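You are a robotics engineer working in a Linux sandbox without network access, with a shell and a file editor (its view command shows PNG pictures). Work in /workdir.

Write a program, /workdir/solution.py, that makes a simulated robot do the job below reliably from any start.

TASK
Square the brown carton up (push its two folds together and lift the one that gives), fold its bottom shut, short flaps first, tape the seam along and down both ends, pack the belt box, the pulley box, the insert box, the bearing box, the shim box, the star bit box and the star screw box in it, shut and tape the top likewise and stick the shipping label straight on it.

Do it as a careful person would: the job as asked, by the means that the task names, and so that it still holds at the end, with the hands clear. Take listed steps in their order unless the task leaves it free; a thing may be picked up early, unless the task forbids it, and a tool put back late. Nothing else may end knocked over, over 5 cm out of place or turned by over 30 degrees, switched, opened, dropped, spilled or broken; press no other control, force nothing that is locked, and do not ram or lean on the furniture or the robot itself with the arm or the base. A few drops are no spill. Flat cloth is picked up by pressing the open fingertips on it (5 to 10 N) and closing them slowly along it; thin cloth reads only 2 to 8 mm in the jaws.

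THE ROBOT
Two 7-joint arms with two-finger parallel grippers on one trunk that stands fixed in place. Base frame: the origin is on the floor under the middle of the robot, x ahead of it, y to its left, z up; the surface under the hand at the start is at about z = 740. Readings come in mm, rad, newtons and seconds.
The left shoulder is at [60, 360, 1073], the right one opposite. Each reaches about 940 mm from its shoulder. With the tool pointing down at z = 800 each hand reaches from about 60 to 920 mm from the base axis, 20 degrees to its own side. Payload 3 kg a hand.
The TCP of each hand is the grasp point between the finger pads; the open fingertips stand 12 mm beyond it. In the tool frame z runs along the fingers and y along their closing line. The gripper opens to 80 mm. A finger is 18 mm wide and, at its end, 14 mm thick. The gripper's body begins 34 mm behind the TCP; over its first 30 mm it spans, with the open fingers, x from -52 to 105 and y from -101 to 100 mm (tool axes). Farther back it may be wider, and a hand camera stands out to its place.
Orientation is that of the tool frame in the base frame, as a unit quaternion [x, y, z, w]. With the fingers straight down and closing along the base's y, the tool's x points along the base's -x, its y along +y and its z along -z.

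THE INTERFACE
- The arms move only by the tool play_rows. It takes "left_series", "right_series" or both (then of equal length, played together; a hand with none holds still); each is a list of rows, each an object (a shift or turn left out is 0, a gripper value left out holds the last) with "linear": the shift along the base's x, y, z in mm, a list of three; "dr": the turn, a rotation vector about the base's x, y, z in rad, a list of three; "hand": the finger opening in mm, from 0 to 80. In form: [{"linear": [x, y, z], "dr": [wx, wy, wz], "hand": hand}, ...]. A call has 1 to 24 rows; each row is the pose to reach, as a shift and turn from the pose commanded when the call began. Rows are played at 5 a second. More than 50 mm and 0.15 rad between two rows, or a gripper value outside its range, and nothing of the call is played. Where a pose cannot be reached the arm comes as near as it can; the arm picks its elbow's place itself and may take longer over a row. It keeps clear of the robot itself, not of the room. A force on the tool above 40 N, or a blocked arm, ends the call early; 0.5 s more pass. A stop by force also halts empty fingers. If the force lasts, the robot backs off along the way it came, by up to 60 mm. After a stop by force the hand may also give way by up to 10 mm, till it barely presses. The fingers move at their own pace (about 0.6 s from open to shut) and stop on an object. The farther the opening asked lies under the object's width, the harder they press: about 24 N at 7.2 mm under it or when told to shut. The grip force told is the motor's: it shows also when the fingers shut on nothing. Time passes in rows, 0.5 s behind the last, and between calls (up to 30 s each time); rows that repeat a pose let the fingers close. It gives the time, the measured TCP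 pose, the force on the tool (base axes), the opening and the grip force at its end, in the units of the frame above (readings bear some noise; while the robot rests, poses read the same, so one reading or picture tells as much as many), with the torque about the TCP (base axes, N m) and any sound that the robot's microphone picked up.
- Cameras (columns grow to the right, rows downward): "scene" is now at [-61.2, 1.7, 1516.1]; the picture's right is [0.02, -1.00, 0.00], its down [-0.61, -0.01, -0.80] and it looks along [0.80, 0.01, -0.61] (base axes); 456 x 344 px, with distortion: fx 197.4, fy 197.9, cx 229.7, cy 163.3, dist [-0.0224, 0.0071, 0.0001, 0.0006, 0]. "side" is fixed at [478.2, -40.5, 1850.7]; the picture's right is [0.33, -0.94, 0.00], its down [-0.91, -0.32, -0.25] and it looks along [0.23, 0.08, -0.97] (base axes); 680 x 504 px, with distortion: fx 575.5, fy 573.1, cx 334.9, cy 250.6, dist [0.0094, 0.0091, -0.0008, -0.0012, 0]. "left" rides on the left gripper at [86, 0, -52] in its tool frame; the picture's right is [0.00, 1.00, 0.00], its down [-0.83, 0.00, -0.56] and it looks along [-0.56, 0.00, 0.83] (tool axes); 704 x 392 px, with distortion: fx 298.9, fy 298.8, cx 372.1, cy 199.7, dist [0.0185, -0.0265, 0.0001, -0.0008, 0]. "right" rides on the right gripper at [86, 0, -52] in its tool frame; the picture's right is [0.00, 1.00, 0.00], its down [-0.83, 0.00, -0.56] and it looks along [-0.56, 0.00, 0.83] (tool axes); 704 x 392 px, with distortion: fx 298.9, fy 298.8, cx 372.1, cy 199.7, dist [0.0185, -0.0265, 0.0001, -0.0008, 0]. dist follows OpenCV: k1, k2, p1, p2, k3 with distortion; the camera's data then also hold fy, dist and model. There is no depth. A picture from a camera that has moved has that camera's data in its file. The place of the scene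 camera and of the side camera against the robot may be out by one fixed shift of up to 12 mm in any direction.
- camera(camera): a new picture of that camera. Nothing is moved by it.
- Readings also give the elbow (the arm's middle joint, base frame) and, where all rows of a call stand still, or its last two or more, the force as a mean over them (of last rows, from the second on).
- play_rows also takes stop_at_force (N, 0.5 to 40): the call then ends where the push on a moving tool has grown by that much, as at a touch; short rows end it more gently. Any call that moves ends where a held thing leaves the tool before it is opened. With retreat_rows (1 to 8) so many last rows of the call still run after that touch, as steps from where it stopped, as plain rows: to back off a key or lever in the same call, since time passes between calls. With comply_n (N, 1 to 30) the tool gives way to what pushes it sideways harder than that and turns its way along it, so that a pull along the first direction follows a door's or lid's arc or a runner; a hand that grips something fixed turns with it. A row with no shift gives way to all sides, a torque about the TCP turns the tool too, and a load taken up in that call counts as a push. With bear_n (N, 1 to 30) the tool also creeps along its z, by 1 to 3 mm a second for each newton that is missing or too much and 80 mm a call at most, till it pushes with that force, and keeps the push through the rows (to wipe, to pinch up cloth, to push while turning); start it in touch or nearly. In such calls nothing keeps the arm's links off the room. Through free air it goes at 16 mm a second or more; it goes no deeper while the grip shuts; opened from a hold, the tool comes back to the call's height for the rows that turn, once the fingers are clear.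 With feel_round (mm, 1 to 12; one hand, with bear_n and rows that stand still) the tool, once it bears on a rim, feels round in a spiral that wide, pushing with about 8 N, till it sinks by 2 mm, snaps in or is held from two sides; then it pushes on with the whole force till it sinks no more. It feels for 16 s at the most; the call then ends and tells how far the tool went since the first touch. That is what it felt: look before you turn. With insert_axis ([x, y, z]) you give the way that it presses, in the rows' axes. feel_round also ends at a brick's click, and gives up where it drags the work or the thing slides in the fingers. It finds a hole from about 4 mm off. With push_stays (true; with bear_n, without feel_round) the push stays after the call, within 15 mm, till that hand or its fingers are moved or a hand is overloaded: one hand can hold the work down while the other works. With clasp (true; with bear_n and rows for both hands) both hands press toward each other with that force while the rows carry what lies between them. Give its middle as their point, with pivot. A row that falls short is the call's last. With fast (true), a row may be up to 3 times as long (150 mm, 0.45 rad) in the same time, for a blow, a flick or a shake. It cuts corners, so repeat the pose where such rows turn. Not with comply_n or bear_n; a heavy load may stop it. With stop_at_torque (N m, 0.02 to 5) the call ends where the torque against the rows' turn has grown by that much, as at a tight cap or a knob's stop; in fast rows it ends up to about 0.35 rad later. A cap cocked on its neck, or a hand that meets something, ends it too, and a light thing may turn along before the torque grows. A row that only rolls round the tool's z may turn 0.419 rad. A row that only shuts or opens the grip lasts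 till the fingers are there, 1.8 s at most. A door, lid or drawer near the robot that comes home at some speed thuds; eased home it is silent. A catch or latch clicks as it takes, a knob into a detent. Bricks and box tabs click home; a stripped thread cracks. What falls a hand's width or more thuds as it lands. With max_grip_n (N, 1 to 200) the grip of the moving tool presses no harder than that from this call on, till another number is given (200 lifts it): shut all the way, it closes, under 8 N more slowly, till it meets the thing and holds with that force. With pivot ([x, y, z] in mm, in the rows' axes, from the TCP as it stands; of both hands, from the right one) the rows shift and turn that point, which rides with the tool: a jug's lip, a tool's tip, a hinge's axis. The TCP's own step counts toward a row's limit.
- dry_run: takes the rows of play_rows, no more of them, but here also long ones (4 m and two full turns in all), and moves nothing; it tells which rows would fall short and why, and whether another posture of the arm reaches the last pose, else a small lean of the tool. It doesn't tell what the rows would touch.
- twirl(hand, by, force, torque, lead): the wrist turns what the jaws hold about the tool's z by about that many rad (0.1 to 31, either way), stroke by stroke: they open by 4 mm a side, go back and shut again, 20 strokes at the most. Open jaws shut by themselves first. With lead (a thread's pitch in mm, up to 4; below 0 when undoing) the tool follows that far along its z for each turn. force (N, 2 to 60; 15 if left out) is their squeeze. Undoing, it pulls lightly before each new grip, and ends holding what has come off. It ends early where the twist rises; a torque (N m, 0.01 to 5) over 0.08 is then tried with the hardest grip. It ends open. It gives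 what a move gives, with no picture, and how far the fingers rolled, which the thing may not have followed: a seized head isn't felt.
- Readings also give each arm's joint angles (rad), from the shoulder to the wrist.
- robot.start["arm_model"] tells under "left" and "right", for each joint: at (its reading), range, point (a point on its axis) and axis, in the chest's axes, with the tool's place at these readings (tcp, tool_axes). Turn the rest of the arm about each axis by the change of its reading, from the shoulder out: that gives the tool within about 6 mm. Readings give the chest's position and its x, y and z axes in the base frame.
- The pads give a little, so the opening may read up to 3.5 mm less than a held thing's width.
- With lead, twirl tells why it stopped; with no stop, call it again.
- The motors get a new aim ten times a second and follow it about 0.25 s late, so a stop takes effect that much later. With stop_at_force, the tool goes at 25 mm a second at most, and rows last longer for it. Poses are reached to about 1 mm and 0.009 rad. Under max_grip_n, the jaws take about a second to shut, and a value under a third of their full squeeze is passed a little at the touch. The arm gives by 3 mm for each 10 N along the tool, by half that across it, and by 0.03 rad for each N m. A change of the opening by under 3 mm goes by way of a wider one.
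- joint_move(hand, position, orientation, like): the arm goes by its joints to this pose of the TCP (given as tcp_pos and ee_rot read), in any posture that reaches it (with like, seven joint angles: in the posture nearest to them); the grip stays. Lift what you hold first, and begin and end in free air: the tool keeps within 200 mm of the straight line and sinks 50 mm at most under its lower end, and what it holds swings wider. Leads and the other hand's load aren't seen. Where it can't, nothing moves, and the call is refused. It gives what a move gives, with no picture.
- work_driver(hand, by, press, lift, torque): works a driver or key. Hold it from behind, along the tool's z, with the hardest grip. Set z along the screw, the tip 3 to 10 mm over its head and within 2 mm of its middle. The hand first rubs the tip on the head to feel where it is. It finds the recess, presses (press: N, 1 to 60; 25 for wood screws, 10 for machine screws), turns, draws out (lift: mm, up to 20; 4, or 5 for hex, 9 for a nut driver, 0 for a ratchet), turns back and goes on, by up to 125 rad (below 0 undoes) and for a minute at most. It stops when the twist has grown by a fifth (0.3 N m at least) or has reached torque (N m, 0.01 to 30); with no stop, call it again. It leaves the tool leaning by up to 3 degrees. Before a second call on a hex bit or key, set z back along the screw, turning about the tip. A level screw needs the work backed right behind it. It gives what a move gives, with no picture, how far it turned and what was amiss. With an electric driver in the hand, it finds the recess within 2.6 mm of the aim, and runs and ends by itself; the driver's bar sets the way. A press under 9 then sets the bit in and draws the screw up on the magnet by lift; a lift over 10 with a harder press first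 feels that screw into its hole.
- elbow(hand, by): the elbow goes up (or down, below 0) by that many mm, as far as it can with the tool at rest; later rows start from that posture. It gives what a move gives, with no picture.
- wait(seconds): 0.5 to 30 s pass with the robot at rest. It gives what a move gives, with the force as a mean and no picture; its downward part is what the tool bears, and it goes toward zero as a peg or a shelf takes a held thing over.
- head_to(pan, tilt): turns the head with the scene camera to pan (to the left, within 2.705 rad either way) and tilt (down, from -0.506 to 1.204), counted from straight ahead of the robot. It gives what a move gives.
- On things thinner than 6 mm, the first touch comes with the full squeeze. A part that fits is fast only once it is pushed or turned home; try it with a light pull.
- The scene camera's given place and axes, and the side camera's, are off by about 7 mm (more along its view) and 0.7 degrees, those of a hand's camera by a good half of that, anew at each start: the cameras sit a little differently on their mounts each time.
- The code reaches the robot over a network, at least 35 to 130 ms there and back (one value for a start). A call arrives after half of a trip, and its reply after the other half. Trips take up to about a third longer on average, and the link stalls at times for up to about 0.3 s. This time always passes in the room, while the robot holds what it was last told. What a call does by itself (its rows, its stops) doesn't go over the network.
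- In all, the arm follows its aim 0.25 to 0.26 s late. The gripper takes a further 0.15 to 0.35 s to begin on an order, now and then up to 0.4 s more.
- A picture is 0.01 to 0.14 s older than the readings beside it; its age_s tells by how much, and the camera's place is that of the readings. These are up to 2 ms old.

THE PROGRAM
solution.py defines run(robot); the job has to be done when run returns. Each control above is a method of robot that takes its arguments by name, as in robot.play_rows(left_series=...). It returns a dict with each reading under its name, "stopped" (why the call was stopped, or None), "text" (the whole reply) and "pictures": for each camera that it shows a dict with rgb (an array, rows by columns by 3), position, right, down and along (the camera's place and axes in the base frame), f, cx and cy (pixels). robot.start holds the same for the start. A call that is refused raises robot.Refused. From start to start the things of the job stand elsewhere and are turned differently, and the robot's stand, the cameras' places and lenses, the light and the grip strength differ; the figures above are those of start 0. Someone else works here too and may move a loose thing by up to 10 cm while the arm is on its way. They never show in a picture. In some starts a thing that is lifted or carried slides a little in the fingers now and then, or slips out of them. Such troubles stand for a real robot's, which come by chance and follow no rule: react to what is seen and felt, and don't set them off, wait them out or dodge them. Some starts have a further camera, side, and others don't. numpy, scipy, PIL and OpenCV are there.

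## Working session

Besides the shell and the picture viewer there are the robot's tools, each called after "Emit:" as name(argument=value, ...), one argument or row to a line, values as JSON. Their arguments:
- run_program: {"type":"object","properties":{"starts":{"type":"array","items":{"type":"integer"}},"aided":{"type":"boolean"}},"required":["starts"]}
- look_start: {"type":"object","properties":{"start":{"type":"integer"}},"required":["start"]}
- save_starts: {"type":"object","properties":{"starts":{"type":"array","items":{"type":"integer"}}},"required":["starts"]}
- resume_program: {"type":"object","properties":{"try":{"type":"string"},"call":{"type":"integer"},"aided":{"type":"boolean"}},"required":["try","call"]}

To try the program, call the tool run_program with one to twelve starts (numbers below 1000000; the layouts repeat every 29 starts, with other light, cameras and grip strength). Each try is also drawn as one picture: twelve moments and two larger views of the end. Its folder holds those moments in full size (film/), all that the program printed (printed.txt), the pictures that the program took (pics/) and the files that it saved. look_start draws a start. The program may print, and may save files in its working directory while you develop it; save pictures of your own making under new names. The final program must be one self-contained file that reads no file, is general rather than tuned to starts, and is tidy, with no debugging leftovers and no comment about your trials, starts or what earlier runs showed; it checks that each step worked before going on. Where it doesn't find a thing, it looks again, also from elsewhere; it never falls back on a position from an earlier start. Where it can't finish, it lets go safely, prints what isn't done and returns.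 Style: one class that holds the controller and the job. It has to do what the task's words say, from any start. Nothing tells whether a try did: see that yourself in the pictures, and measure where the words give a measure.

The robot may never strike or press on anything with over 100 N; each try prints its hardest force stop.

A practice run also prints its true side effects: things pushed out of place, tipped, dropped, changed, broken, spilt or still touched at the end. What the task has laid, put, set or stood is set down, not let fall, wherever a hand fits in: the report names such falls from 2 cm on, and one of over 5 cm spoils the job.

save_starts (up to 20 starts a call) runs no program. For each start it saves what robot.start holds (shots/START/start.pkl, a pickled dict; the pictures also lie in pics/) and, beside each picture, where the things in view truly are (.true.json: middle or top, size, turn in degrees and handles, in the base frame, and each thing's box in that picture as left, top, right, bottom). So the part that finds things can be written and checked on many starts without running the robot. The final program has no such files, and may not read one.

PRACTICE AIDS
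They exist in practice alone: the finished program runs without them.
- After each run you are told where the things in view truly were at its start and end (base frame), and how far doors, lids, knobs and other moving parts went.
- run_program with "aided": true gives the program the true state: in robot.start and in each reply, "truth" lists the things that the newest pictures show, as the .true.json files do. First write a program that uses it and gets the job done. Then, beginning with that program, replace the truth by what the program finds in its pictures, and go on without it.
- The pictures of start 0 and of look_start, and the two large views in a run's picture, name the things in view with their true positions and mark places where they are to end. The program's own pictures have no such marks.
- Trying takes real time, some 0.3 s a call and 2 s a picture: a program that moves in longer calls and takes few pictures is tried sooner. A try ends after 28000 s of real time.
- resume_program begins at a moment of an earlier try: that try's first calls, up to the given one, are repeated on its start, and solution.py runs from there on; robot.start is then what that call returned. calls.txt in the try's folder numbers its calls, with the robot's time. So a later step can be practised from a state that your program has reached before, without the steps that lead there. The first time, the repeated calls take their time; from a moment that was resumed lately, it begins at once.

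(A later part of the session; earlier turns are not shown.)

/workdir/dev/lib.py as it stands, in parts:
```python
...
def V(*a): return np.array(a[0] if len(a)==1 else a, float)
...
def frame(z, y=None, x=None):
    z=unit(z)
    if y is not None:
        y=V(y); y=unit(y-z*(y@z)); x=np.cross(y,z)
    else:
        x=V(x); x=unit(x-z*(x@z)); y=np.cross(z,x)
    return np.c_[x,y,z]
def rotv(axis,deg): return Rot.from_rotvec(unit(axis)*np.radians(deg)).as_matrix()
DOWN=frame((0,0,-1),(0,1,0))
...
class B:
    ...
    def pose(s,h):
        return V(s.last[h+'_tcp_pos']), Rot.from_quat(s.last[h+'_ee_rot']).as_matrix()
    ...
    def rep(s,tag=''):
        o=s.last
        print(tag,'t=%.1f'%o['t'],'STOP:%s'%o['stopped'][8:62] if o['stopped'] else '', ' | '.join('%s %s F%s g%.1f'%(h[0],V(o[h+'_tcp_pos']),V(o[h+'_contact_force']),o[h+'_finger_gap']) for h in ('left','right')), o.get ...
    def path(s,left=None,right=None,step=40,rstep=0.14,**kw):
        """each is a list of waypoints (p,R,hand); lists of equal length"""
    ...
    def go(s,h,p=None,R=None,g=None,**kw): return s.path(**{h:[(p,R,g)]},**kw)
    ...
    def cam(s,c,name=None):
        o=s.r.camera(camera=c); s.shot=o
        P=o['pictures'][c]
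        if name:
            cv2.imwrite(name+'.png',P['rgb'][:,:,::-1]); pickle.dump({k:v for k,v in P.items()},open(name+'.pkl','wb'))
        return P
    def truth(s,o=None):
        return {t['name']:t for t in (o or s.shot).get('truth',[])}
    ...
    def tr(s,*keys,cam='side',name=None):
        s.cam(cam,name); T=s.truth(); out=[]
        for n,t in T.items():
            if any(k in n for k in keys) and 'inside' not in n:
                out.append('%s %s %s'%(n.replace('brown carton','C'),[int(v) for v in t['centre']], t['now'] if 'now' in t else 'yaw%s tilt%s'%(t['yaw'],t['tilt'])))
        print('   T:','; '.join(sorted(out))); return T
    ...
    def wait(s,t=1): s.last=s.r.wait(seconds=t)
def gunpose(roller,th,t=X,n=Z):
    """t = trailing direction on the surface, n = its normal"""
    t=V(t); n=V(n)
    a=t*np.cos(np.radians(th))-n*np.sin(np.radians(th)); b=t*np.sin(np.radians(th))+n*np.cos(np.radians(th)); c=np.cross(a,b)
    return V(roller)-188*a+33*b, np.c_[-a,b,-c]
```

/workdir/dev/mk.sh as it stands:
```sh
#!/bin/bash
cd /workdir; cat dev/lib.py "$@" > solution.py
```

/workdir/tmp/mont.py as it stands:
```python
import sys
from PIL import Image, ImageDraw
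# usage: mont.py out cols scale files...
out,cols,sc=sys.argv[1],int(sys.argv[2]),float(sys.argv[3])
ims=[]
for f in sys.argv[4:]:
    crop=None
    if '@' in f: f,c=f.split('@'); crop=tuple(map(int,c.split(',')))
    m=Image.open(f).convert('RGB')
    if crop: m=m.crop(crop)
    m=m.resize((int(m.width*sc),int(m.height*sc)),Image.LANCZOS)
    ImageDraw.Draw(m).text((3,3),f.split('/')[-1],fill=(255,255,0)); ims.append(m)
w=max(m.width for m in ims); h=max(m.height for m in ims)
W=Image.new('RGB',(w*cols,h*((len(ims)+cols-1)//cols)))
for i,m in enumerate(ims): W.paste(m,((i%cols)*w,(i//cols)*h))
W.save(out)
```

Emit:
resume_program(
  try="004_start5",
  call=15,
  aided=true,
)

```text
start 5: the program ran to its end; ended at 84 s after 49 calls; force stops 0; side effects: pk carton left is still touched; pk gun is still touched; picture: runs/015_start5/film.png
truly, at the start (base frame, mm): brown carton middle [725.0, 130.0, 742.0], turned -90.0 degrees; belt box middle [710.0, 320.0, 754.0], turned -92.0 degrees; brown carton inside top [680.0, 130.0, 823.0], turned -90.0 degrees; pulley box middle [800.0, 310.0, 755.0], turned -86.0 degrees; insert box middle [625.0, 315.0, 751.0], turned -87.0 degrees; bearing box middle [640.0, 415.0, 754.0], turned -95.0 degrees; shim box middle [885.0, 340.0, 750.0], turned -88.0 degrees; star bit box middle [805.0, 415.0, 750.0], turned -94.0 degrees; star screw box middle [725.0, 420.0, 751.0], turned -84.0 degrees; shipping label middle [845.0, -380.0, 815.0], turned -90.0 degrees; brown carton back bottom flap middle [634.0, -30.0, 751.0], turned to 0.0 degrees (shut 90.0, open 0.0); brown carton back wall middle [725.0, -30.0, 751.0], turned to 178.0 degrees (shut 90.0, open 0.0); brown carton front bottom flap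 middle [634.0, 130.0, 742.0], turned to 0.0 degrees (shut 90.0, open 0.0); brown carton left bottom flap middle [638.0, 160.0, 748.0], turned to 0.0 degrees (shut 90.0, open 0.0); brown carton left wall middle [725.0, 160.0, 748.0], turned to 2.0 degrees (shut 90.0, open 0.0); red tape gun middle [744.0, -241.0, 769.0], turned 2.0 degrees
truly, at the end (base frame, mm): brown carton middle [726.0, 130.0, 742.0], turned -90.0 degrees; belt box middle [710.0, 320.0, 754.0], turned -92.0 degrees; brown carton inside top [681.0, 130.0, 823.0], turned -90.0 degrees; pulley box middle [800.0, 310.0, 755.0], turned -86.0 degrees; insert box middle [625.0, 315.0, 751.0], turned -87.0 degrees; bearing box middle [640.0, 415.0, 754.0], turned -95.0 degrees; shim box middle [885.0, 340.0, 750.0], turned -88.0 degrees; star bit box middle [805.0, 415.0, 750.0], turned -94.0 degrees; star screw box middle [725.0, 420.0, 751.0], turned -84.0 degrees; shipping label middle [845.0, -380.0, 815.0], turned -90.0 degrees; brown carton left wall middle [726.0, 160.0, 748.0], turned to 2.0 degrees (shut 90.0, open 0.0); brown carton left top flap middle [813.0, 159.0, 748.0], turned to 0.0 degrees (shut 90.0, open 0.0); red tape gun middle [807.0, -29.0, 845.0], turned 180.0 degrees; brown carton front top flap middle [817.0, 129.0, 742.0], turned to 0.1 degrees (shut 90.0, open 0.0); brown carton left bottom flap middle [638.0, 160.0, 748.0], turned to 0.0 degrees (shut 90.0, open 0.0); brown carton front bottom flap middle [634.0, 130.0, 742.0], turned to 0.1 degrees (shut 90.0, open 0.0)
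truly, parts that move: brown carton back bottom flap turns from 90 (shut) to 0 (open) degrees: 0 at the start, 0 to 0 on the way, 0 at the end; brown carton back wall turns from 90 (shut) to 0 (open) degrees: 178 at the start, 178 to 178 on the way, 178 at the end; brown carton front bottom flap turns from 90 (shut) to 0 (open) degrees: 0 at the start, 0 to 0.1 on the way, 0.1 at the end; brown carton left bottom flap turns from 90 (shut) to 0 (open) degrees: 0 at the start, 0 to 0 on the way, 0 at the end; brown carton left wall turns from 90 (shut) to 0 (open) degrees: 2 at the start, 2 to 2 on the way, 2 at the end; brown carton back top flap turns from 90 (shut) to 0 (open) degrees: 0 at the start, 0 to 0 on the way, 0 at the end; brown carton front top flap turns from 90 (shut) to 0 (open) degrees: 0 at the start, 0 to 0.1 on the way, 0.1 at the end; brown carton left top flap turns from 90 (shut) to 0 (open) degrees: 0 at the start, 0 to 0 on the way, 0 at the end
1, -0.03] FL [0.5 0.1 3.7]  
x750 [781.5 -27.5 956.8] F [0.8 0.4 7.2] T [0.11, 0.28, -0.02] FL [-0.9  0.1  3.8]  
x720 [751.1 -29.  956.8] F [1.  0.3 6.8] T [0.06, 0.35, 0.03] FL [-0.3 -0.4  3.2]  
x700 [732.7 -28.2 956.9] F [ 0.  -0.5  8.2] T [0.04, 0.33, -0.03] FL [0.6 0.  3.3]  
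dict_keys(['brown carton', 'belt box', 'brown carton inside', 'pulley box', 'insert box', 'bearing box', 'shim box', 'star bit box', 'star screw box', 'shipping label', 'brown carton left wall', 'brown carton left top flap', 'red tape gun', 'brown carton front top flap', 'brown carton left bottom flap', 'brown carton front bottom flap'])
th100 [764.4 -27.6 947.4] F [ 0.5 -1.6  5.7] T [-0.02, 0.73, 0.03] FL [-0.8 -0.5  3.6]  
th110 [794.9 -29.4 933. ] F [ 0. -1.  3.] T [-0.03, 0.66, 0.05] FL [-0.5 -0.6  1.8]  
th120 [822.9 -28.1 913.8] F [-0.4  1.  -1. ] T [-0.05, 0.47, 0.01] FL [0.2 0.3 2.1]  
th126 [836.1 -28.5 898.9] F [ 0.3 -0.8  3.1] T [-0.04, 0.81, 0.06] FL [-0.8  0.1  2.6]  
dz5 [832.  -28.2 903.4] F [ 0.7 -0.2 -4.7] T [-0.01, -0.12, -0.02] FL [-0.9  0.2  1. ]  
dz10 [827.1 -26.8 908.2] F [ 0.7  0.  -3.6] T [0.0, -0.11, -0.01] FL [-0.6  0.2  1.5]  
dz20 [816.6 -27.1 918.9] F [ 1.1  0.5 -3.9] T [0.01, -0.09, -0.01] FL [-0.4  0.   1. ]  
dz30 [805.8 -26.8 927.8] F [-0.1  0.5 -4.4] T [-0.01, -0.13, -0.01] FL [-0.2  0.7  1. ]  
th135 [826.8 -28.1 906. ] F [-0.1 -0.2 -4.3] T [-0.03, -0.15, -0.01] FL [-0.1 -1.1  1.8]  
  TXT ['right hand out of reach, approached as far as the arm can: row 2 (row 2: joint 7 at its end (1 is at the shoulder); short by 16.0 mm and 0.087 rad)']
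th145 [834.8 -28.1 890.7] F [ 0.4 -1.  -4.6] T [0.01, -0.17, -0.04] FL [-0.6  0.7 -0.3]  
t: 83.4
left_tcp_pos: [739.5, 140.4, 766.0]
left_ee_rot: [0.674, 0.675, -0.212, 0.213]
left_contact_force: [-0.6, 0.7, -0.3]
left_mean force: [-0.38, 0.01, 0.42]
left_torque: [0.02, 0.02, 0.02]
left_finger_gap: 0.0
left_gripper_force: 32.6
left_joint angles: [-0.033, 0.955, 0.316, 1.534, 0.579, 0.667, -1.89]
left_elbow: [364.8, 347.2, 1192.6]
right_tcp_pos: [834.8, -28.1, 890.7]
right_ee_rot: [0.665, 0.241, 0.244, -0.663]
right_contact_force: [0.4, -1.0, -4.6]
right_mean force: [0.01, -0.19, -3.78]
right_torque: [0.01, -0.17, -0.04]
right_finger_gap: 21.7
right_gripper_force: 43.2
right_joint angles: [0.089, 1.574, 0.407, 0.408, 1.229, 1.325, 2.054]
right_elbow: [371.7, -300.3, 997.3]
chest position: [0.2, -0.0, 1073.0]
chest axes: [[1.0, 0.0, -0.0001], [0.0, 1.0, 0.0], [0.0001, 0.0, 1.0]]
head pan, tilt: [0.087, 0.728]
```

```bash
cd /workdir; head -14 runs/015_start5/printed.txt; cd runs/015_start5; python3 ../../tmp/mont.py ../../tmp/a.png 2 1.1 l0.png l1.png l2.png l3.png l4.png l5.png
```

```text
 t=38.6 STOP:in row 2 (left hand): the force on the tool changed by l [740.2 140.4 766. ] F[-0.6  1.   1.5] g0.0 | r [ 693.4 -262.2  949.4] F[ 0.3  0.4 -4.6] g21.7 
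above [843.9 -32.4 978.7] F [-0.3  0.7 -5. ] T [0.01, 0.07, -0.02] FL [ 0.5 -0.7  3.5]  
{'name': 'red tape gun', 'centre': [861.0, -34.0, 927.0], 'size': [307.0, 125.0, 58.0], 'yaw': 177.0, 'tilt': 90, 'foot_top_z': [774.0, 1081.0], 'handles': [[844.0, -34.0, 1021.0]]}
touch [843.8 -32.5 957.4] F [ 0.5 -0.3 -4. ] T [-0.04, 0.15, -0.02] FL [-1.6 -0.8  0.3]  
x810 [841.2 -29.  957. ] F [-0.6  0.1  3.8] T [-0.03, 0.17, 0.03] FL [ 0.4 -0.5  2.2]  
x800 [831.8 -28.  956.9] F [0.5 0.  4.5] T [0.05, 0.23, -0.02] FL [ 1.  -0.1  2.9]  
x790 [822.2 -27.5 957.1] F [ 0.5 -0.1  5.1] T [0.12, 0.21, -0.05] FL [-0.3  0.1  2.1]  
x770 [800.8 -27.3 957.3] F [ 2.3 -0.4  4.9] T [0.1, 0.21, -0.03] FL [0.5 0.1 3.7]  
x750 [781.5 -27.5 956.8] F [0.8 0.4 7.2] T [0.11, 0.28, -0.02] FL [-0.9  0.1  3.8]  
x720 [751.1 -29.  956.8] F [1.  0.3 6.8] T [0.06, 0.35, 0.03] FL [-0.3 -0.4  3.2]  
x700 [732.7 -28.2 956.9] F [ 0.  -0.5  8.2] T [0.04, 0.33, -0.03] FL [0.6 0.  3.3]  
dict_keys(['brown carton', 'belt box', 'brown carton inside', 'pulley box', 'insert box', 'bearing box', 'shim box', 'star bit box', 'star screw box', 'shipping label', 'brown carton left wall', 'brown carton left top flap', 'red tape gun', 'brown carton front top flap', 'brown carton left bottom flap', 'brown carton front bottom flap'])
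th100 [764.4 -27.6 947.4] F [ 0.5 -1.6  5.7] T [-0.02, 0.73, 0.03] FL [-0.8 -0.5  3.6]  
th110 [794.9 -29.4 933. ] F [ 0. -1.  3.] T [-0.03, 0.66, 0.05] FL [-0.5 -0.6  1.8]  
```

View /workdir/tmp/a.png

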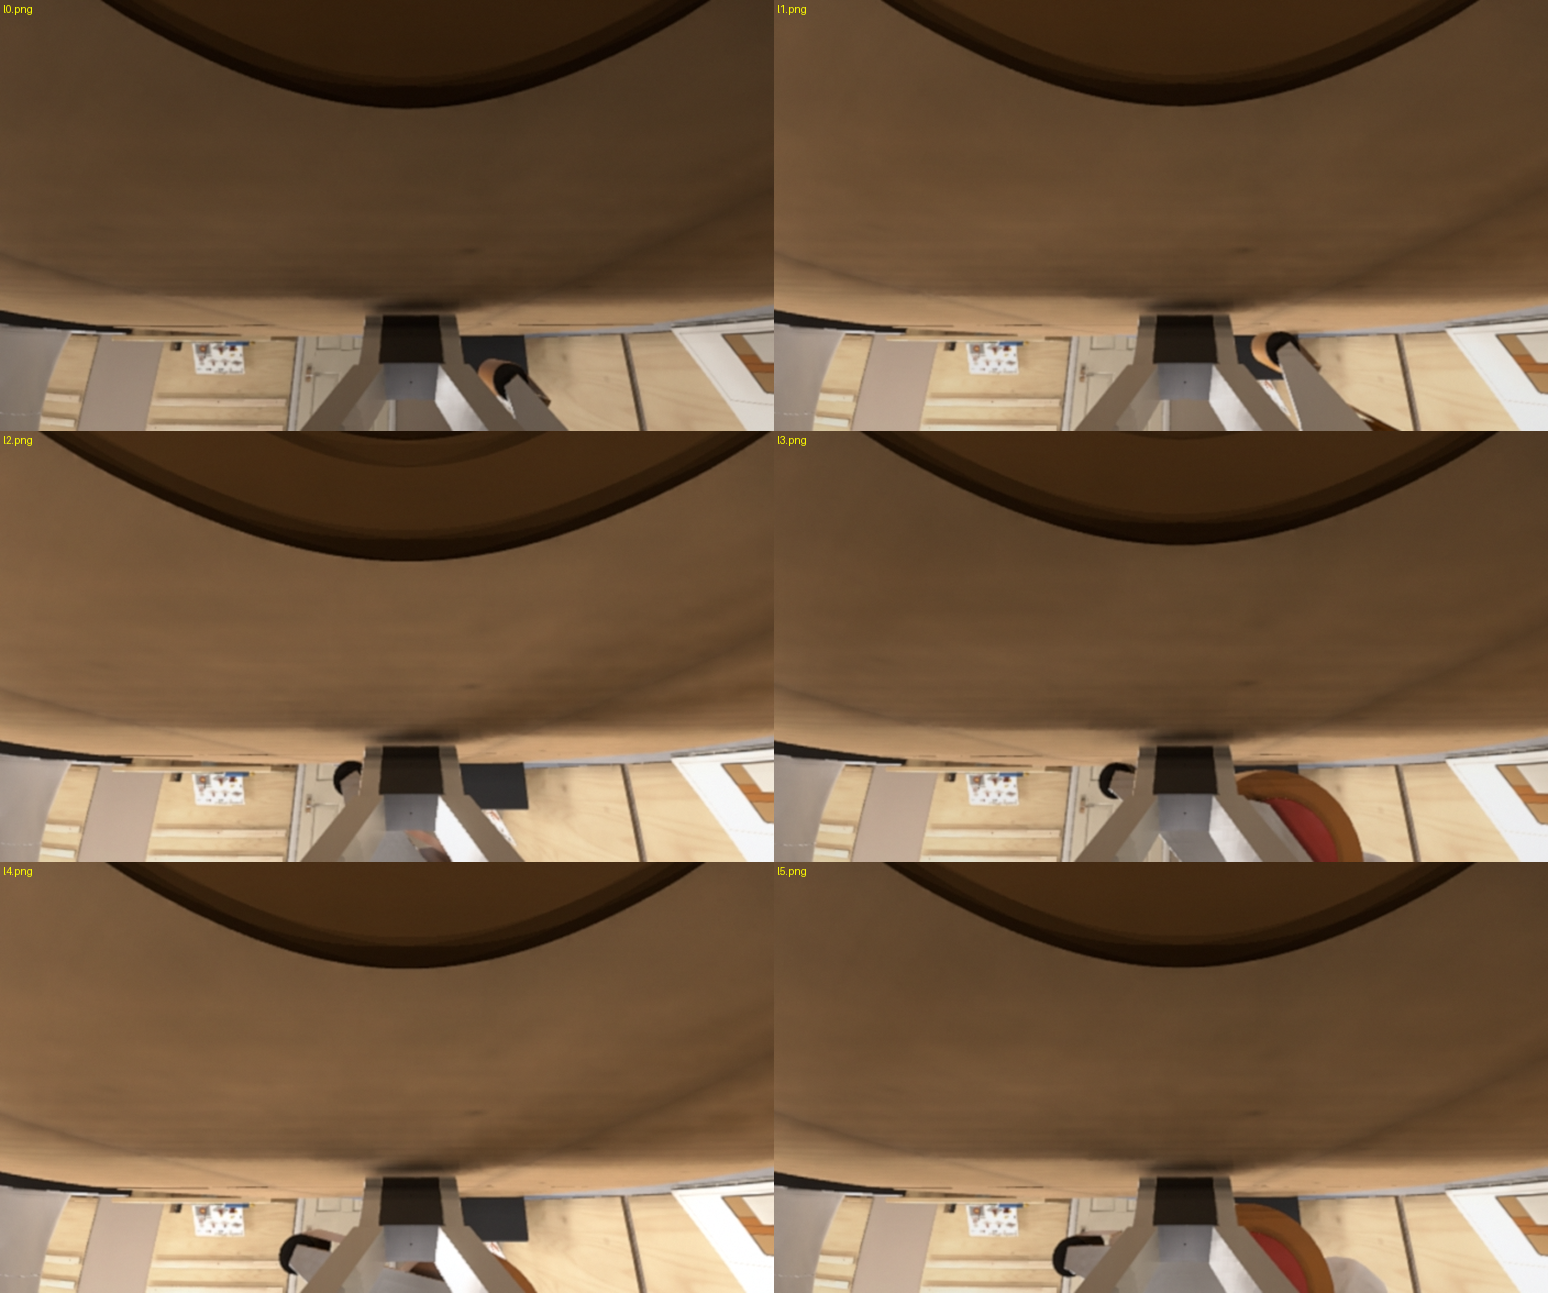

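```bash
cd /workdir/runs/015_start5; python3 ../../tmp/mont.py ../../tmp/a.png 2 3 s2.png@130,100,380,300 s5.png@240,200,490,400 l1.png@380,250,630,392 l2.png@200,250,450,392 l4.png@200,250,450,392 l5.png@200,250,450,392
```

```text
(no output)
```

View /workdir/tmp/a.png

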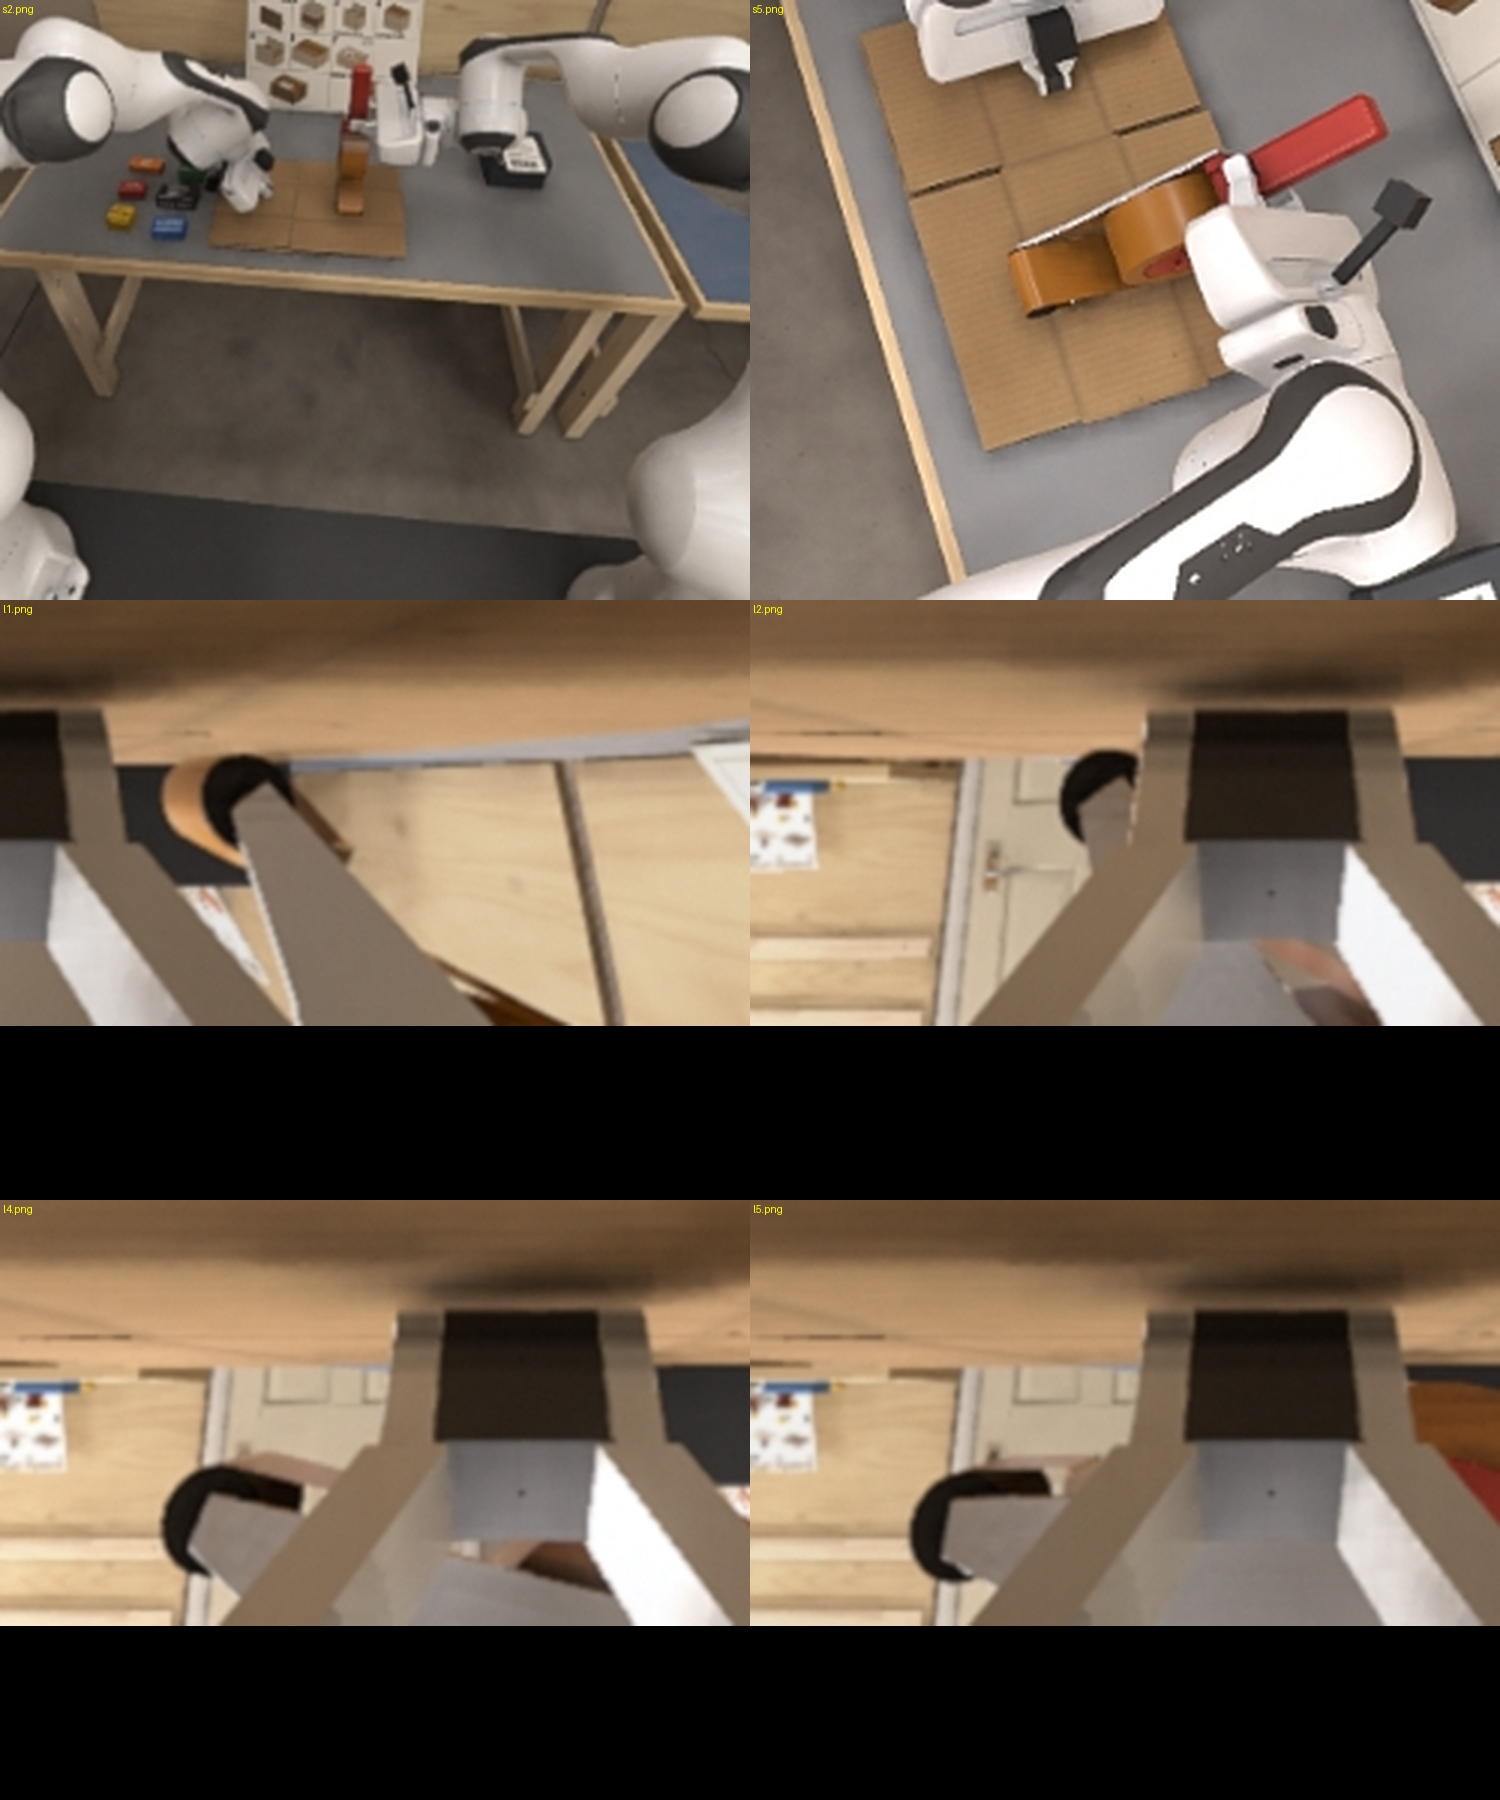

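```bash
cd /workdir; cat > dev/e5.py <<'EOF'
def run(robot):
    b=B(robot)
    def tq(tag): b.wait(1); print(tag,b.pose('right')[0],'F',V(b.last['right_mean force']),'T',np.round(b.last['right_torque'],2).tolist(),b.last.get('sound',''),b.last['stopped'] or '')
    RL=rotv(Z,-90)@DOWN
    b.go('left',(740,200,800),RL,0)
    b.go('left',(740,200,750),RL,0,stop_at_force=8); b.go('left',b.cmd['left'][0]-V(0,0,4)); b.rep()
    R1=rotv(Z,-90)@DOWN
    b.go('right',(700,-200,1000),R1)
    for i,(y,th,dz,xs) in enumerate(((-90,80,6,(800,760,720)),(-30,50,4,(800,760,720)),(-30,25,4,(700,680,650)),(30,80,4,(700,740,780)))):
        x=xs[0]
        b.go('right',*gunpose((x,y,800),th)); tq('above th%d'%th)
        b.go('right',*gunpose((x,y,750),th),stop_at_force=4); tq('touch')
        z=b.cmd['right'][0][2]-gunpose((x,y,0),th)[0][2]-dz; print('z',z+dz)
        for x in xs:
            b.go('right',*gunpose((x,y,z),th),step=5); tq('x%d'%x)
        b.go('right',*gunpose((x,y,800),th)); tq('up')
        b.cam('side','s%d'%i)
EOF
dev/mk.sh dev/e5.py
```

```text
(no output)
```

Emit:
resume_program(
  try="004_start5",
  call=15,
  aided=true,
)

```text
start 5: the program ran to its end; ended at 121 s after 56 calls; force stops 0; side effects: pk gun is still touched; picture: runs/016_start5/film.png
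truly, at the start (base frame, mm): brown carton middle [725.0, 130.0, 742.0], turned -90.0 degrees; belt box middle [710.0, 320.0, 754.0], turned -92.0 degrees; brown carton inside top [680.0, 130.0, 823.0], turned -90.0 degrees; pulley box middle [800.0, 310.0, 755.0], turned -86.0 degrees; insert box middle [625.0, 315.0, 751.0], turned -87.0 degrees; bearing box middle [640.0, 415.0, 754.0], turned -95.0 degrees; shim box middle [885.0, 340.0, 750.0], turned -88.0 degrees; star bit box middle [805.0, 415.0, 750.0], turned -94.0 degrees; star screw box middle [725.0, 420.0, 751.0], turned -84.0 degrees; shipping label middle [845.0, -380.0, 815.0], turned -90.0 degrees; brown carton back bottom flap middle [634.0, -30.0, 751.0], turned to 0.0 degrees (shut 90.0, open 0.0); brown carton back wall middle [725.0, -30.0, 751.0], turned to 178.0 degrees (shut 90.0, open 0.0); brown carton front bottom flap middle [634.0, 130.0, 742.0], turned to 0.0 degrees (shut 90.0, open 0.0); brown carton left bottom flap middle [638.0, 160.0, 748.0], turned to 0.0 degrees (shut 90.0, open 0.0); brown carton left wall middle [725.0, 160.0, 748.0], turned to 2.0 degrees (shut 90.0, open 0.0); red tape gun middle [744.0, -241.0, 769.0], turned 2.0 degrees
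truly, at the end (base frame, mm): brown carton middle [727.0, 130.0, 742.0], turned -91.0 degrees; belt box middle [710.0, 320.0, 754.0], turned -92.0 degrees; brown carton inside top [683.0, 130.0, 823.0], turned -91.0 degrees; pulley box middle [800.0, 310.0, 755.0], turned -86.0 degrees; insert box middle [625.0, 315.0, 751.0], turned -87.0 degrees; bearing box middle [640.0, 415.0, 754.0], turned -95.0 degrees; shim box middle [885.0, 340.0, 750.0], turned -88.0 degrees; star bit box middle [805.0, 415.0, 750.0], turned -94.0 degrees; star screw box middle [725.0, 420.0, 751.0], turned -84.0 degrees; shipping label middle [845.0, -380.0, 815.0], turned -90.0 degrees; brown carton left wall middle [728.0, 160.0, 748.0], turned to 2.0 degrees (shut 90.0, open 0.0); red tape gun middle [807.0, 31.0, 944.0], turned 1.0 degrees; brown carton left top flap middle [815.0, 159.0, 748.0], turned to 0.0 degrees (shut 90.0, open 0.0); brown carton front top flap middle [819.0, 128.0, 742.0], turned to 0.1 degrees (shut 90.0, open 0.0); brown carton left bottom flap middle [640.0, 161.0, 748.0], turned to 0.0 degrees (shut 90.0, open 0.0); brown carton front bottom flap middle [636.0, 131.0, 742.0], turned to 0.1 degrees (shut 90.0, open 0.0)
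truly, parts that move: brown carton back bottom flap turns from 90 (shut) to 0 (open) degrees: 0 at the start, 0 to 0 on the way, 0 at the end; brown carton back wall turns from 90 (shut) to 0 (open) degrees: 178 at the start, 178 to 178 on the way, 178 at the end; brown carton front bottom flap turns from 90 (shut) to 0 (open) degrees: 0 at the start, 0 to 0.1 on the way, 0.1 at the end; brown carton left bottom flap turns from 90 (shut) to 0 (open) degrees: 0 at the start, 0 to 0 on the way, 0 at the end; brown carton left wall turns from 90 (shut) to 0 (open) degrees: 2 at the start, 2 to 2 on the way, 2 at the end; brown carton right wall turns from 90 (shut) to 0 (open) degrees: 2 at the start, 2 to 2 on the way, 2 at the end; brown carton right bottom flap turns from 90 (shut) to 0 (open) degrees: -0 at the start, -0 to -0 on the way, -0 at the end; brown carton left top flap turns from 90 (shut) to 0 (open) degrees: 0 at the start, 0 to 0 on the way, 0 at the end
 t=40.1  l [739.8 201.1 761.1] F[-3.5  0.9  9.8] g0.0 | r [ 693.3 -262.6  949.1] F[ 0.2 -0.8 -4.6] g21.7 
above th80 [801.  -88.9 990.8] F [-0.2  0.2 -4.2] T [-0.03, 0.16, -0.01]  
touch [797.2 -88.6 960. ] F [-0.   0.2 -1.2] T [-0.03, 0.13, 0.0]  
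z 769.1257525706962
x800 [802.1 -90.4 958.5] F [-0.9 -0.3  6.2] T [0.07, 0.28, 0.02]  
x760 [764.  -91.6 958.3] F [0.9 0.1 6.6] T [0.14, -0.08, -0.02]  
x720 [723.6 -91.  958.7] F [ 0.6 -0.2  4.9] T [0.08, -0.03, 0.0]  
up [722.6 -91.4 990.5] F [ 0.1  0.2 -3.9] T [0.01, 0.1, 0.03]  
above th50 [707.  -33.1 964.9] F [-0.1 -0.1 -4.1] T [-0.01, 0.26, -0.01]  
touch [707.6 -34.1 932.8] F [-0.2  0.  -1.4] T [0.01, 0.02, 0.0]  
z 767.7716535739763
x800 [704.8 -28.3 931.8] F [ 0.  -0.7  3.5] T [-0.06, -0.56, -0.07]  
x760 [663.8 -27.  931.2] F [ 0.8 -0.3  4.2] T [0.01, -0.73, -0.06]  
x720 [623.8 -27.3 931.2] F [0.6 0.1 3.9] T [0.07, -0.68, -0.02]  
up [624.6 -26.9 962.8] F [ 0.3  0.1 -4. ] T [-0.01, 0.23, -0.02]  
above th25 [543.  -27.2 906.7] F [ 0.  -0.1 -4.2] T [0.01, 0.32, 0.0]  
touch [543.1 -26.  876.3] F [ 0.2  0.  -1.9] T [0.02, -0.09, 0.01]  
z 765.939609820539
x700 [543.4 -29.6 873.3] F [-0.6  0.5  1.5] T [0.08, -0.54, 0.08]  
x680 [523.3 -30.9 872.8] F [ 0.  -0.3  1.7] T [0.06, -0.64, -0.04]  
x650 [495.2 -32.2 874.1] F [-0.1 -0.4  0. ] T [0.0, -0.33, -0.11]  
up [495.4 -31.3 910.7] F [ 0.1 -0.2 -4.1] T [-0.03, 0.35, 0.03]  
above th80 [698.5  27.9 991. ] F [ 0.2 -0.  -4.2] T [0.0, 0.13, 0.02]  
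touch [699.1  27.5 960.7] F [ 0.3 -0.  -4. ] T [-0.02, 0.14, 0.01]  
z 769.7257525706962
x700 [701.1  30.9 960.5] F [-0.2 -0.4  4.2] T [-0.08, 0.24, -0.02]  
x740 [740.1  31.9 960.4] F [-0.6  0.   5.3] T [-0.09, 0.27, 0.05]  
x780 [782.5  31.3 960.3] F [-0.5 -0.1  2.9] T [-0.08, 0.22, 0.03]  
up [780.6  32.  992. ] F [ 0.  -0.2 -3.8] T [0.0, 0.15, 0.01]
```

```bash
cd /workdir/runs/016_start5; python3 ../../tmp/mont.py ../../tmp/a.png 2 3 s0.png@240,200,490,400 s1.png@240,200,490,400 s2.png@240,200,490,400 s3.png@240,200,490,400
```

```text
(no output)
```

View /workdir/tmp/a.png

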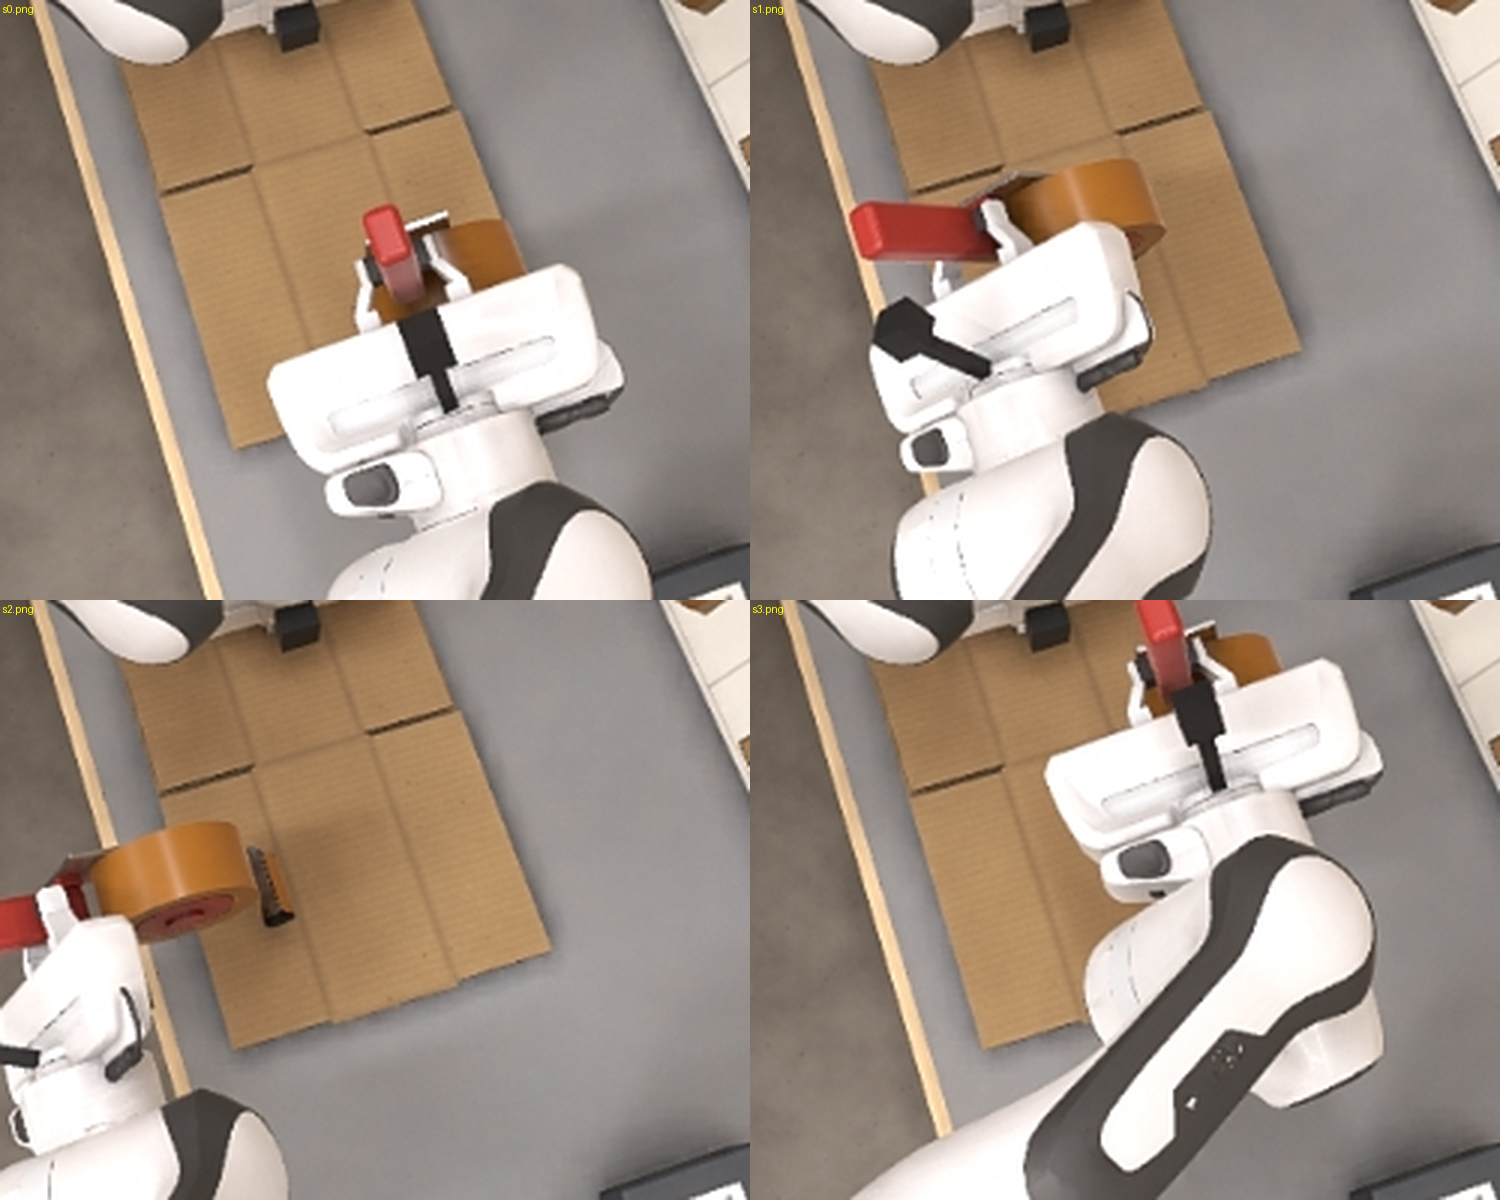

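```bash
cd /workdir; cat > dev/e6.py <<'EOF'
def pinch(c,Rc,phi,fl=0,sl=-1,sr=1,r1=125,r2=35,toe=15,back=0):
    eu,eh,ew=Rc.T; a=np.radians(phi); t=np.radians(toe); f=np.radians(fl)
    d=eu*np.cos(a)+ew*np.sin(a); n=-eu*np.sin(a)+ew*np.cos(a)
    eL=eh*np.cos(f)-n*np.sin(f); eR=eh*np.cos(f)+n*np.sin(f)
    zL=eL*np.cos(t)+d*np.sin(t); zR=eR*np.cos(t)-d*np.sin(t)
    L=(c-110*eu+d*(r1-80)+1.8*n-47*eh-62*eL-back*zL, frame(zL,x=-d*sl))
    R=(c+110*eu+d*(r2-80)-1.8*n-47*eh-62*eR-back*zR, frame(zR,x=d*sr))
    return L,R
def run(robot):
    b=B(robot)
    def tq(tag): b.wait(0.5); o=b.last; print(tag,'t%.0f'%o['t'],*['%s dp%s F%s T%s g%.1f'%(h[0],b.pose(h)[0]-b.cmd[h][0],V(o[h+'_mean force']),np.round(o[h+'_torque'],2).tolist(),o[h+'_finger_gap']) for h in ('left','right')],o.get('sound',''))
    T=b.tr('carton',name='s0')
    R0=np.c_[-Y,X,Z]; phi=16.6
    c=V(606,85-80*np.cos(np.radians(phi)),743.6+80*np.sin(np.radians(phi)))
    L,R=pinch(c,R0,phi,back=60)
    b.path(left=[((430,250,950),None,18)],right=[((430,-200,950),None,18)])
    b.path(left=[(L[0]+V(0,120,60),L[1])],right=[(R[0]+V(0,-80,60),R[1])]); tq('a')
    b.path(left=[L],right=[R]); tq('b'); print(b.last['left_joint angles'],b.last['right_joint angles'])
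    b.cam('left','l0'); b.cam('right','r0')
    L,R=pinch(c,R0,phi)
    b.path(left=[L],right=[R],stop_at_force=4); tq('in')
    b.path(left=[(None,None,0)]*3,right=[(None,None,0)]*3); tq('grip'); b.tr('carton',name='s1')
    for ph,z,fl in ((25,790,0),(40,830,5),(60,860,10),(90,880,10),(110,880,5),(130,880,0),(90,880,10)):
        L,R=pinch(V(606,20,z),R0,ph,fl)
        b.path(left=[L],right=[R],step=15,rstep=0.07); tq('ph%d'%ph); b.tr('left wall','right wall','bottom flap',name='p%d'%ph)
EOF
dev/mk.sh dev/e6.py
```

```text
(no output)
```

Emit:
resume_program(
  try="013_start5",
  call=37,
  aided=true,
)

```text
start 5: the program ran to its end; ended at 84 s after 34 calls; force stops 0; side effects: pk carton left bottom is still touched; pk carton right bottom is still touched; picture: runs/017_start5/film.png
truly, at the start (base frame, mm): brown carton middle [725.0, 130.0, 742.0], turned -90.0 degrees; belt box middle [710.0, 320.0, 754.0], turned -92.0 degrees; brown carton inside top [680.0, 130.0, 823.0], turned -90.0 degrees; pulley box middle [800.0, 310.0, 755.0], turned -86.0 degrees; insert box middle [625.0, 315.0, 751.0], turned -87.0 degrees; bearing box middle [640.0, 415.0, 754.0], turned -95.0 degrees; shim box middle [885.0, 340.0, 750.0], turned -88.0 degrees; star bit box middle [805.0, 415.0, 750.0], turned -94.0 degrees; star screw box middle [725.0, 420.0, 751.0], turned -84.0 degrees; shipping label middle [845.0, -380.0, 815.0], turned -90.0 degrees; brown carton back bottom flap middle [634.0, -30.0, 751.0], turned to 0.0 degrees (shut 90.0, open 0.0); brown carton back wall middle [725.0, -30.0, 751.0], turned to 178.0 degrees (shut 90.0, open 0.0); brown carton front bottom flap middle [634.0, 130.0, 742.0], turned to 0.0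 degrees (shut 90.0, open 0.0); brown carton left bottom flap middle [638.0, 160.0, 748.0], turned to 0.0 degrees (shut 90.0, open 0.0); brown carton left wall middle [725.0, 160.0, 748.0], turned to 2.0 degrees (shut 90.0, open 0.0); red tape gun middle [744.0, -241.0, 769.0], turned 2.0 degrees
truly, at the end (base frame, mm): brown carton middle [608.0, 20.0, 796.0], turned -89.0 degrees; belt box middle [710.0, 320.0, 754.0], turned -92.0 degrees; brown carton inside top [566.0, 20.0, 879.0], turned -89.0 degrees; pulley box middle [800.0, 310.0, 755.0], turned -86.0 degrees; insert box middle [625.0, 315.0, 751.0], turned -87.0 degrees; bearing box middle [640.0, 415.0, 754.0], turned -95.0 degrees; shim box middle [885.0, 340.0, 750.0], turned -88.0 degrees; star bit box middle [805.0, 415.0, 750.0], turned -94.0 degrees; star screw box middle [725.0, 420.0, 751.0], turned -84.0 degrees; shipping label middle [845.0, -380.0, 815.0], turned -90.0 degrees; brown carton left bottom flap middle [522.0, 138.0, 881.0], turned to -10.0 degrees (shut 90.0, open 0.0); brown carton right bottom flap middle [526.0, -99.0, 881.0], turned to -8.1 degrees (shut 90.0, open 0.0); brown carton left wall middle [609.0, 132.0, 878.0], turned to 89.9 degrees (shut 90.0, open 0.0); brown carton right wall middle [613.0, -91.0, 878.0], turned to 89.9 degrees (shut 90.0, open 0.0); brown carton front bottom flap middle [517.0, 18.0, 799.0], turned to -0.2 degrees (shut 90.0, open 0.0); brown carton back bottom flap middle [522.0, 19.0, 963.0], turned to -1.0 degrees (shut 90.0, open 0.0)
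truly, parts that move: brown carton back bottom flap turns from 90 (shut) to 0 (open) degrees: 0 at the start, -1.1 to 0 on the way, -1 at the end; brown carton back wall turns from 90 (shut) to 0 (open) degrees: 178 at the start, 122.6 to 178 on the way, 163.9 at the end; brown carton front bottom flap turns from 90 (shut) to 0 (open) degrees: 0 at the start, -0.4 to 0.1 on the way, -0.2 at the end; brown carton left bottom flap turns from 90 (shut) to 0 (open) degrees: 0 at the start, -10 to 0.7 on the way, -10 at the end; brown carton left wall turns from 90 (shut) to 0 (open) degrees: 2 at the start, 2 to 129.3 on the way, 89.9 at the end; brown carton right wall turns from 90 (shut) to 0 (open) degrees: 2 at the start, 2 to 129.2 on the way, 89.9 at the end; brown carton right bottom flap turns from 90 (shut) to 0 (open) degrees: -0 at the start, -8.6 to 3.1 on the way, -8.1 at the end; brown carton left top flap turns from 90 (shut) to 0 (open) degrees: 0 at the start, 0 to 0 on the way, 0 at the end
ck bottom flap [522, -54, 828] -1.1; C front bottom flap [518, 91, 756] -0.2; C left bottom flap [522, 129, 793] 0.7; C left wall [610, 131, 791] 25.0; C right bottom flap [526, -92, 789] -0.5; C right wall [614, -91, 788] 25.0
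ph40 t68 l dp[ 0.7 -2.   1.8] F[ 0.3  1.4 -0.9] T[0.11, -0.19, -0.06] g3.0 r dp[ 2.  -1.2  0.6] F[-0.1 -1.4 -0.2] T[0.13, 0.31, 0.09] g3.0 
   T: C back bottom flap [522, -43, 885] -1.1; C front bottom flap [518, 79, 778] -0.2; C left bottom flap [522, 131, 836] -4.5; C left wall [609, 131, 832] 40.2; C right bottom flap [526, -95, 827] -4.5; C right wall [613, -92, 828] 40.2
ph60 t71 l dp[ 0.3 -3.1  0.8] F[ 0.3  1.1 -1.3] T[0.08, 0.01, 0.22] g3.0 r dp[ 1.4 -2.2 -0.6] F[-0.3 -1.   0.2] T[0.12, 0.08, -0.19] g3.0 
   T: C back bottom flap [522, -24, 932] -1.1; C front bottom flap [518, 57, 789] -0.2; C left bottom flap [522, 134, 866] -9.6; C left wall [609, 130, 861] 60.2; C right bottom flap [526, -100, 855] -8.6; C right wall [613, -93, 857] 60.2
ph90 t74 l dp[ 1.7 -2.7  0.1] F[ 0.   1.7 -1.9] T[0.16, 0.01, 0.27] g3.0 r dp[ 2.3 -1.6  0.9] F[ 0.1 -1.5  0.5] T[0.19, 0.1, -0.22] g3.0 
   T: C back bottom flap [523, 17, 964] -1.1; C front bottom flap [518, 18, 799] -0.2; C left bottom flap [523, 136, 880] -9.9; C left wall [610, 130, 878] 89.0; C right bottom flap [527, -100, 881] -8.4; C right wall [613, -93, 879] 89.0
ph110 t77 l dp[ 0.6 -2.4  0.5] F[-0.1  2.5 -1.4] T[0.16, 0.14, 0.26] g3.0 r dp[ 2.1 -0.4  1. ] F[ 0.  -3.1  0.3] T[0.26, -0.02, -0.24] g3.0 
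   T: C back bottom flap [522, 44, 959] -1.1; C front bottom flap [518, -10, 804] -0.2; C left bottom flap [522, 133, 879] -5.9; C left wall [609, 131, 877] 109.1; C right bottom flap [526, -96, 883] -2.4; C right wall [613, -93, 880] 109.1
ph130 t80 l dp[ 1.6 -2.2  2.2] F[ 0.1  3.4 -1.5] T[0.26, 0.1, 0.24] g3.0 r dp[ 3.  -0.7  0.8] F[ 0.  -3.5  0.5] T[0.21, 0.0, -0.24] g3.0 
   T: C back bottom flap [523, 68, 947] -1.0; C front bottom flap [519, -34, 819] -0.2; C left bottom flap [523, 130, 881] -2.0; C left wall [610, 130, 877] 129.3; C right bottom flap [527, -92, 883] 3.0; C right wall [614, -92, 880] 129.2
ph90 t84 l dp[ 0.5 -0.9  0.5] F[ 0.2  1.4 -0.8] T[0.1, 0.3, 0.26] g3.0 r dp[ 1.4 -0.4  0.9] F[ 0.1 -1.3  0. ] T[0.12, -0.21, -0.22] g3.0 
   T: C back bottom flap [522, 19, 963] -1.0; C front bottom flap [517, 18, 799] -0.2; C left bottom flap [522, 138, 881] -10.0; C left wall [609, 132, 878] 89.9; C right bottom flap [526, -99, 881] -8.1; C right wall [613, -92, 878] 89.9
```

```bash
cd /workdir; sed -n '1,7p' dev/e6.py >> dev/lib.py; cat > dev/e7.py <<'EOF'
def run(robot):
    b=B(robot); R0=np.c_[-Y,X,Z]
    def tq(tag,t=1.5):
        b.wait(t); o=b.last
        F=(V(o['left_mean force'])-V(o['right_mean force']))/2; T=o['left_torque'][0]+o['right_torque'][0]
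        ph=b.truth(b.r.camera(camera='side')).get('brown carton left wall',{}).get('now',np.nan); a=np.radians(ph)
        print(tag,ph,'M %.2f'%(T+0.09*(F@V(0,np.sin(a),np.cos(a)))),'F',F,'T %.2f %.2f'%(o['left_torque'][0],o['right_torque'][0]),'g',o['left_finger_gap'],o['right_finger_gap'],o.get('sound',''))
    def to(ph,fl=10):
        L,R=pinch(V(606,20,880),R0,ph,fl); b.path(left=[L],right=[R],step=15,rstep=0.07); tq('ph%d'%ph)
    for ph in (90,70,55,90,110,130): to(ph)
    tq('hold',10); tq('hold',20)
    for ph in (110,90,70,90,130,150,160,170): to(ph,10 if ph<150 else 16)
    b.cam('scene','sc'); b.cam('side','sd')
    for ph in (150,130,110,90,75): to(ph)
EOF
dev/mk.sh dev/e7.py; tail -3 runs/017_start5/calls.txt
```

```text
69 82.9 s play_rows
70 84.0 s wait
71 84.0 s camera
```

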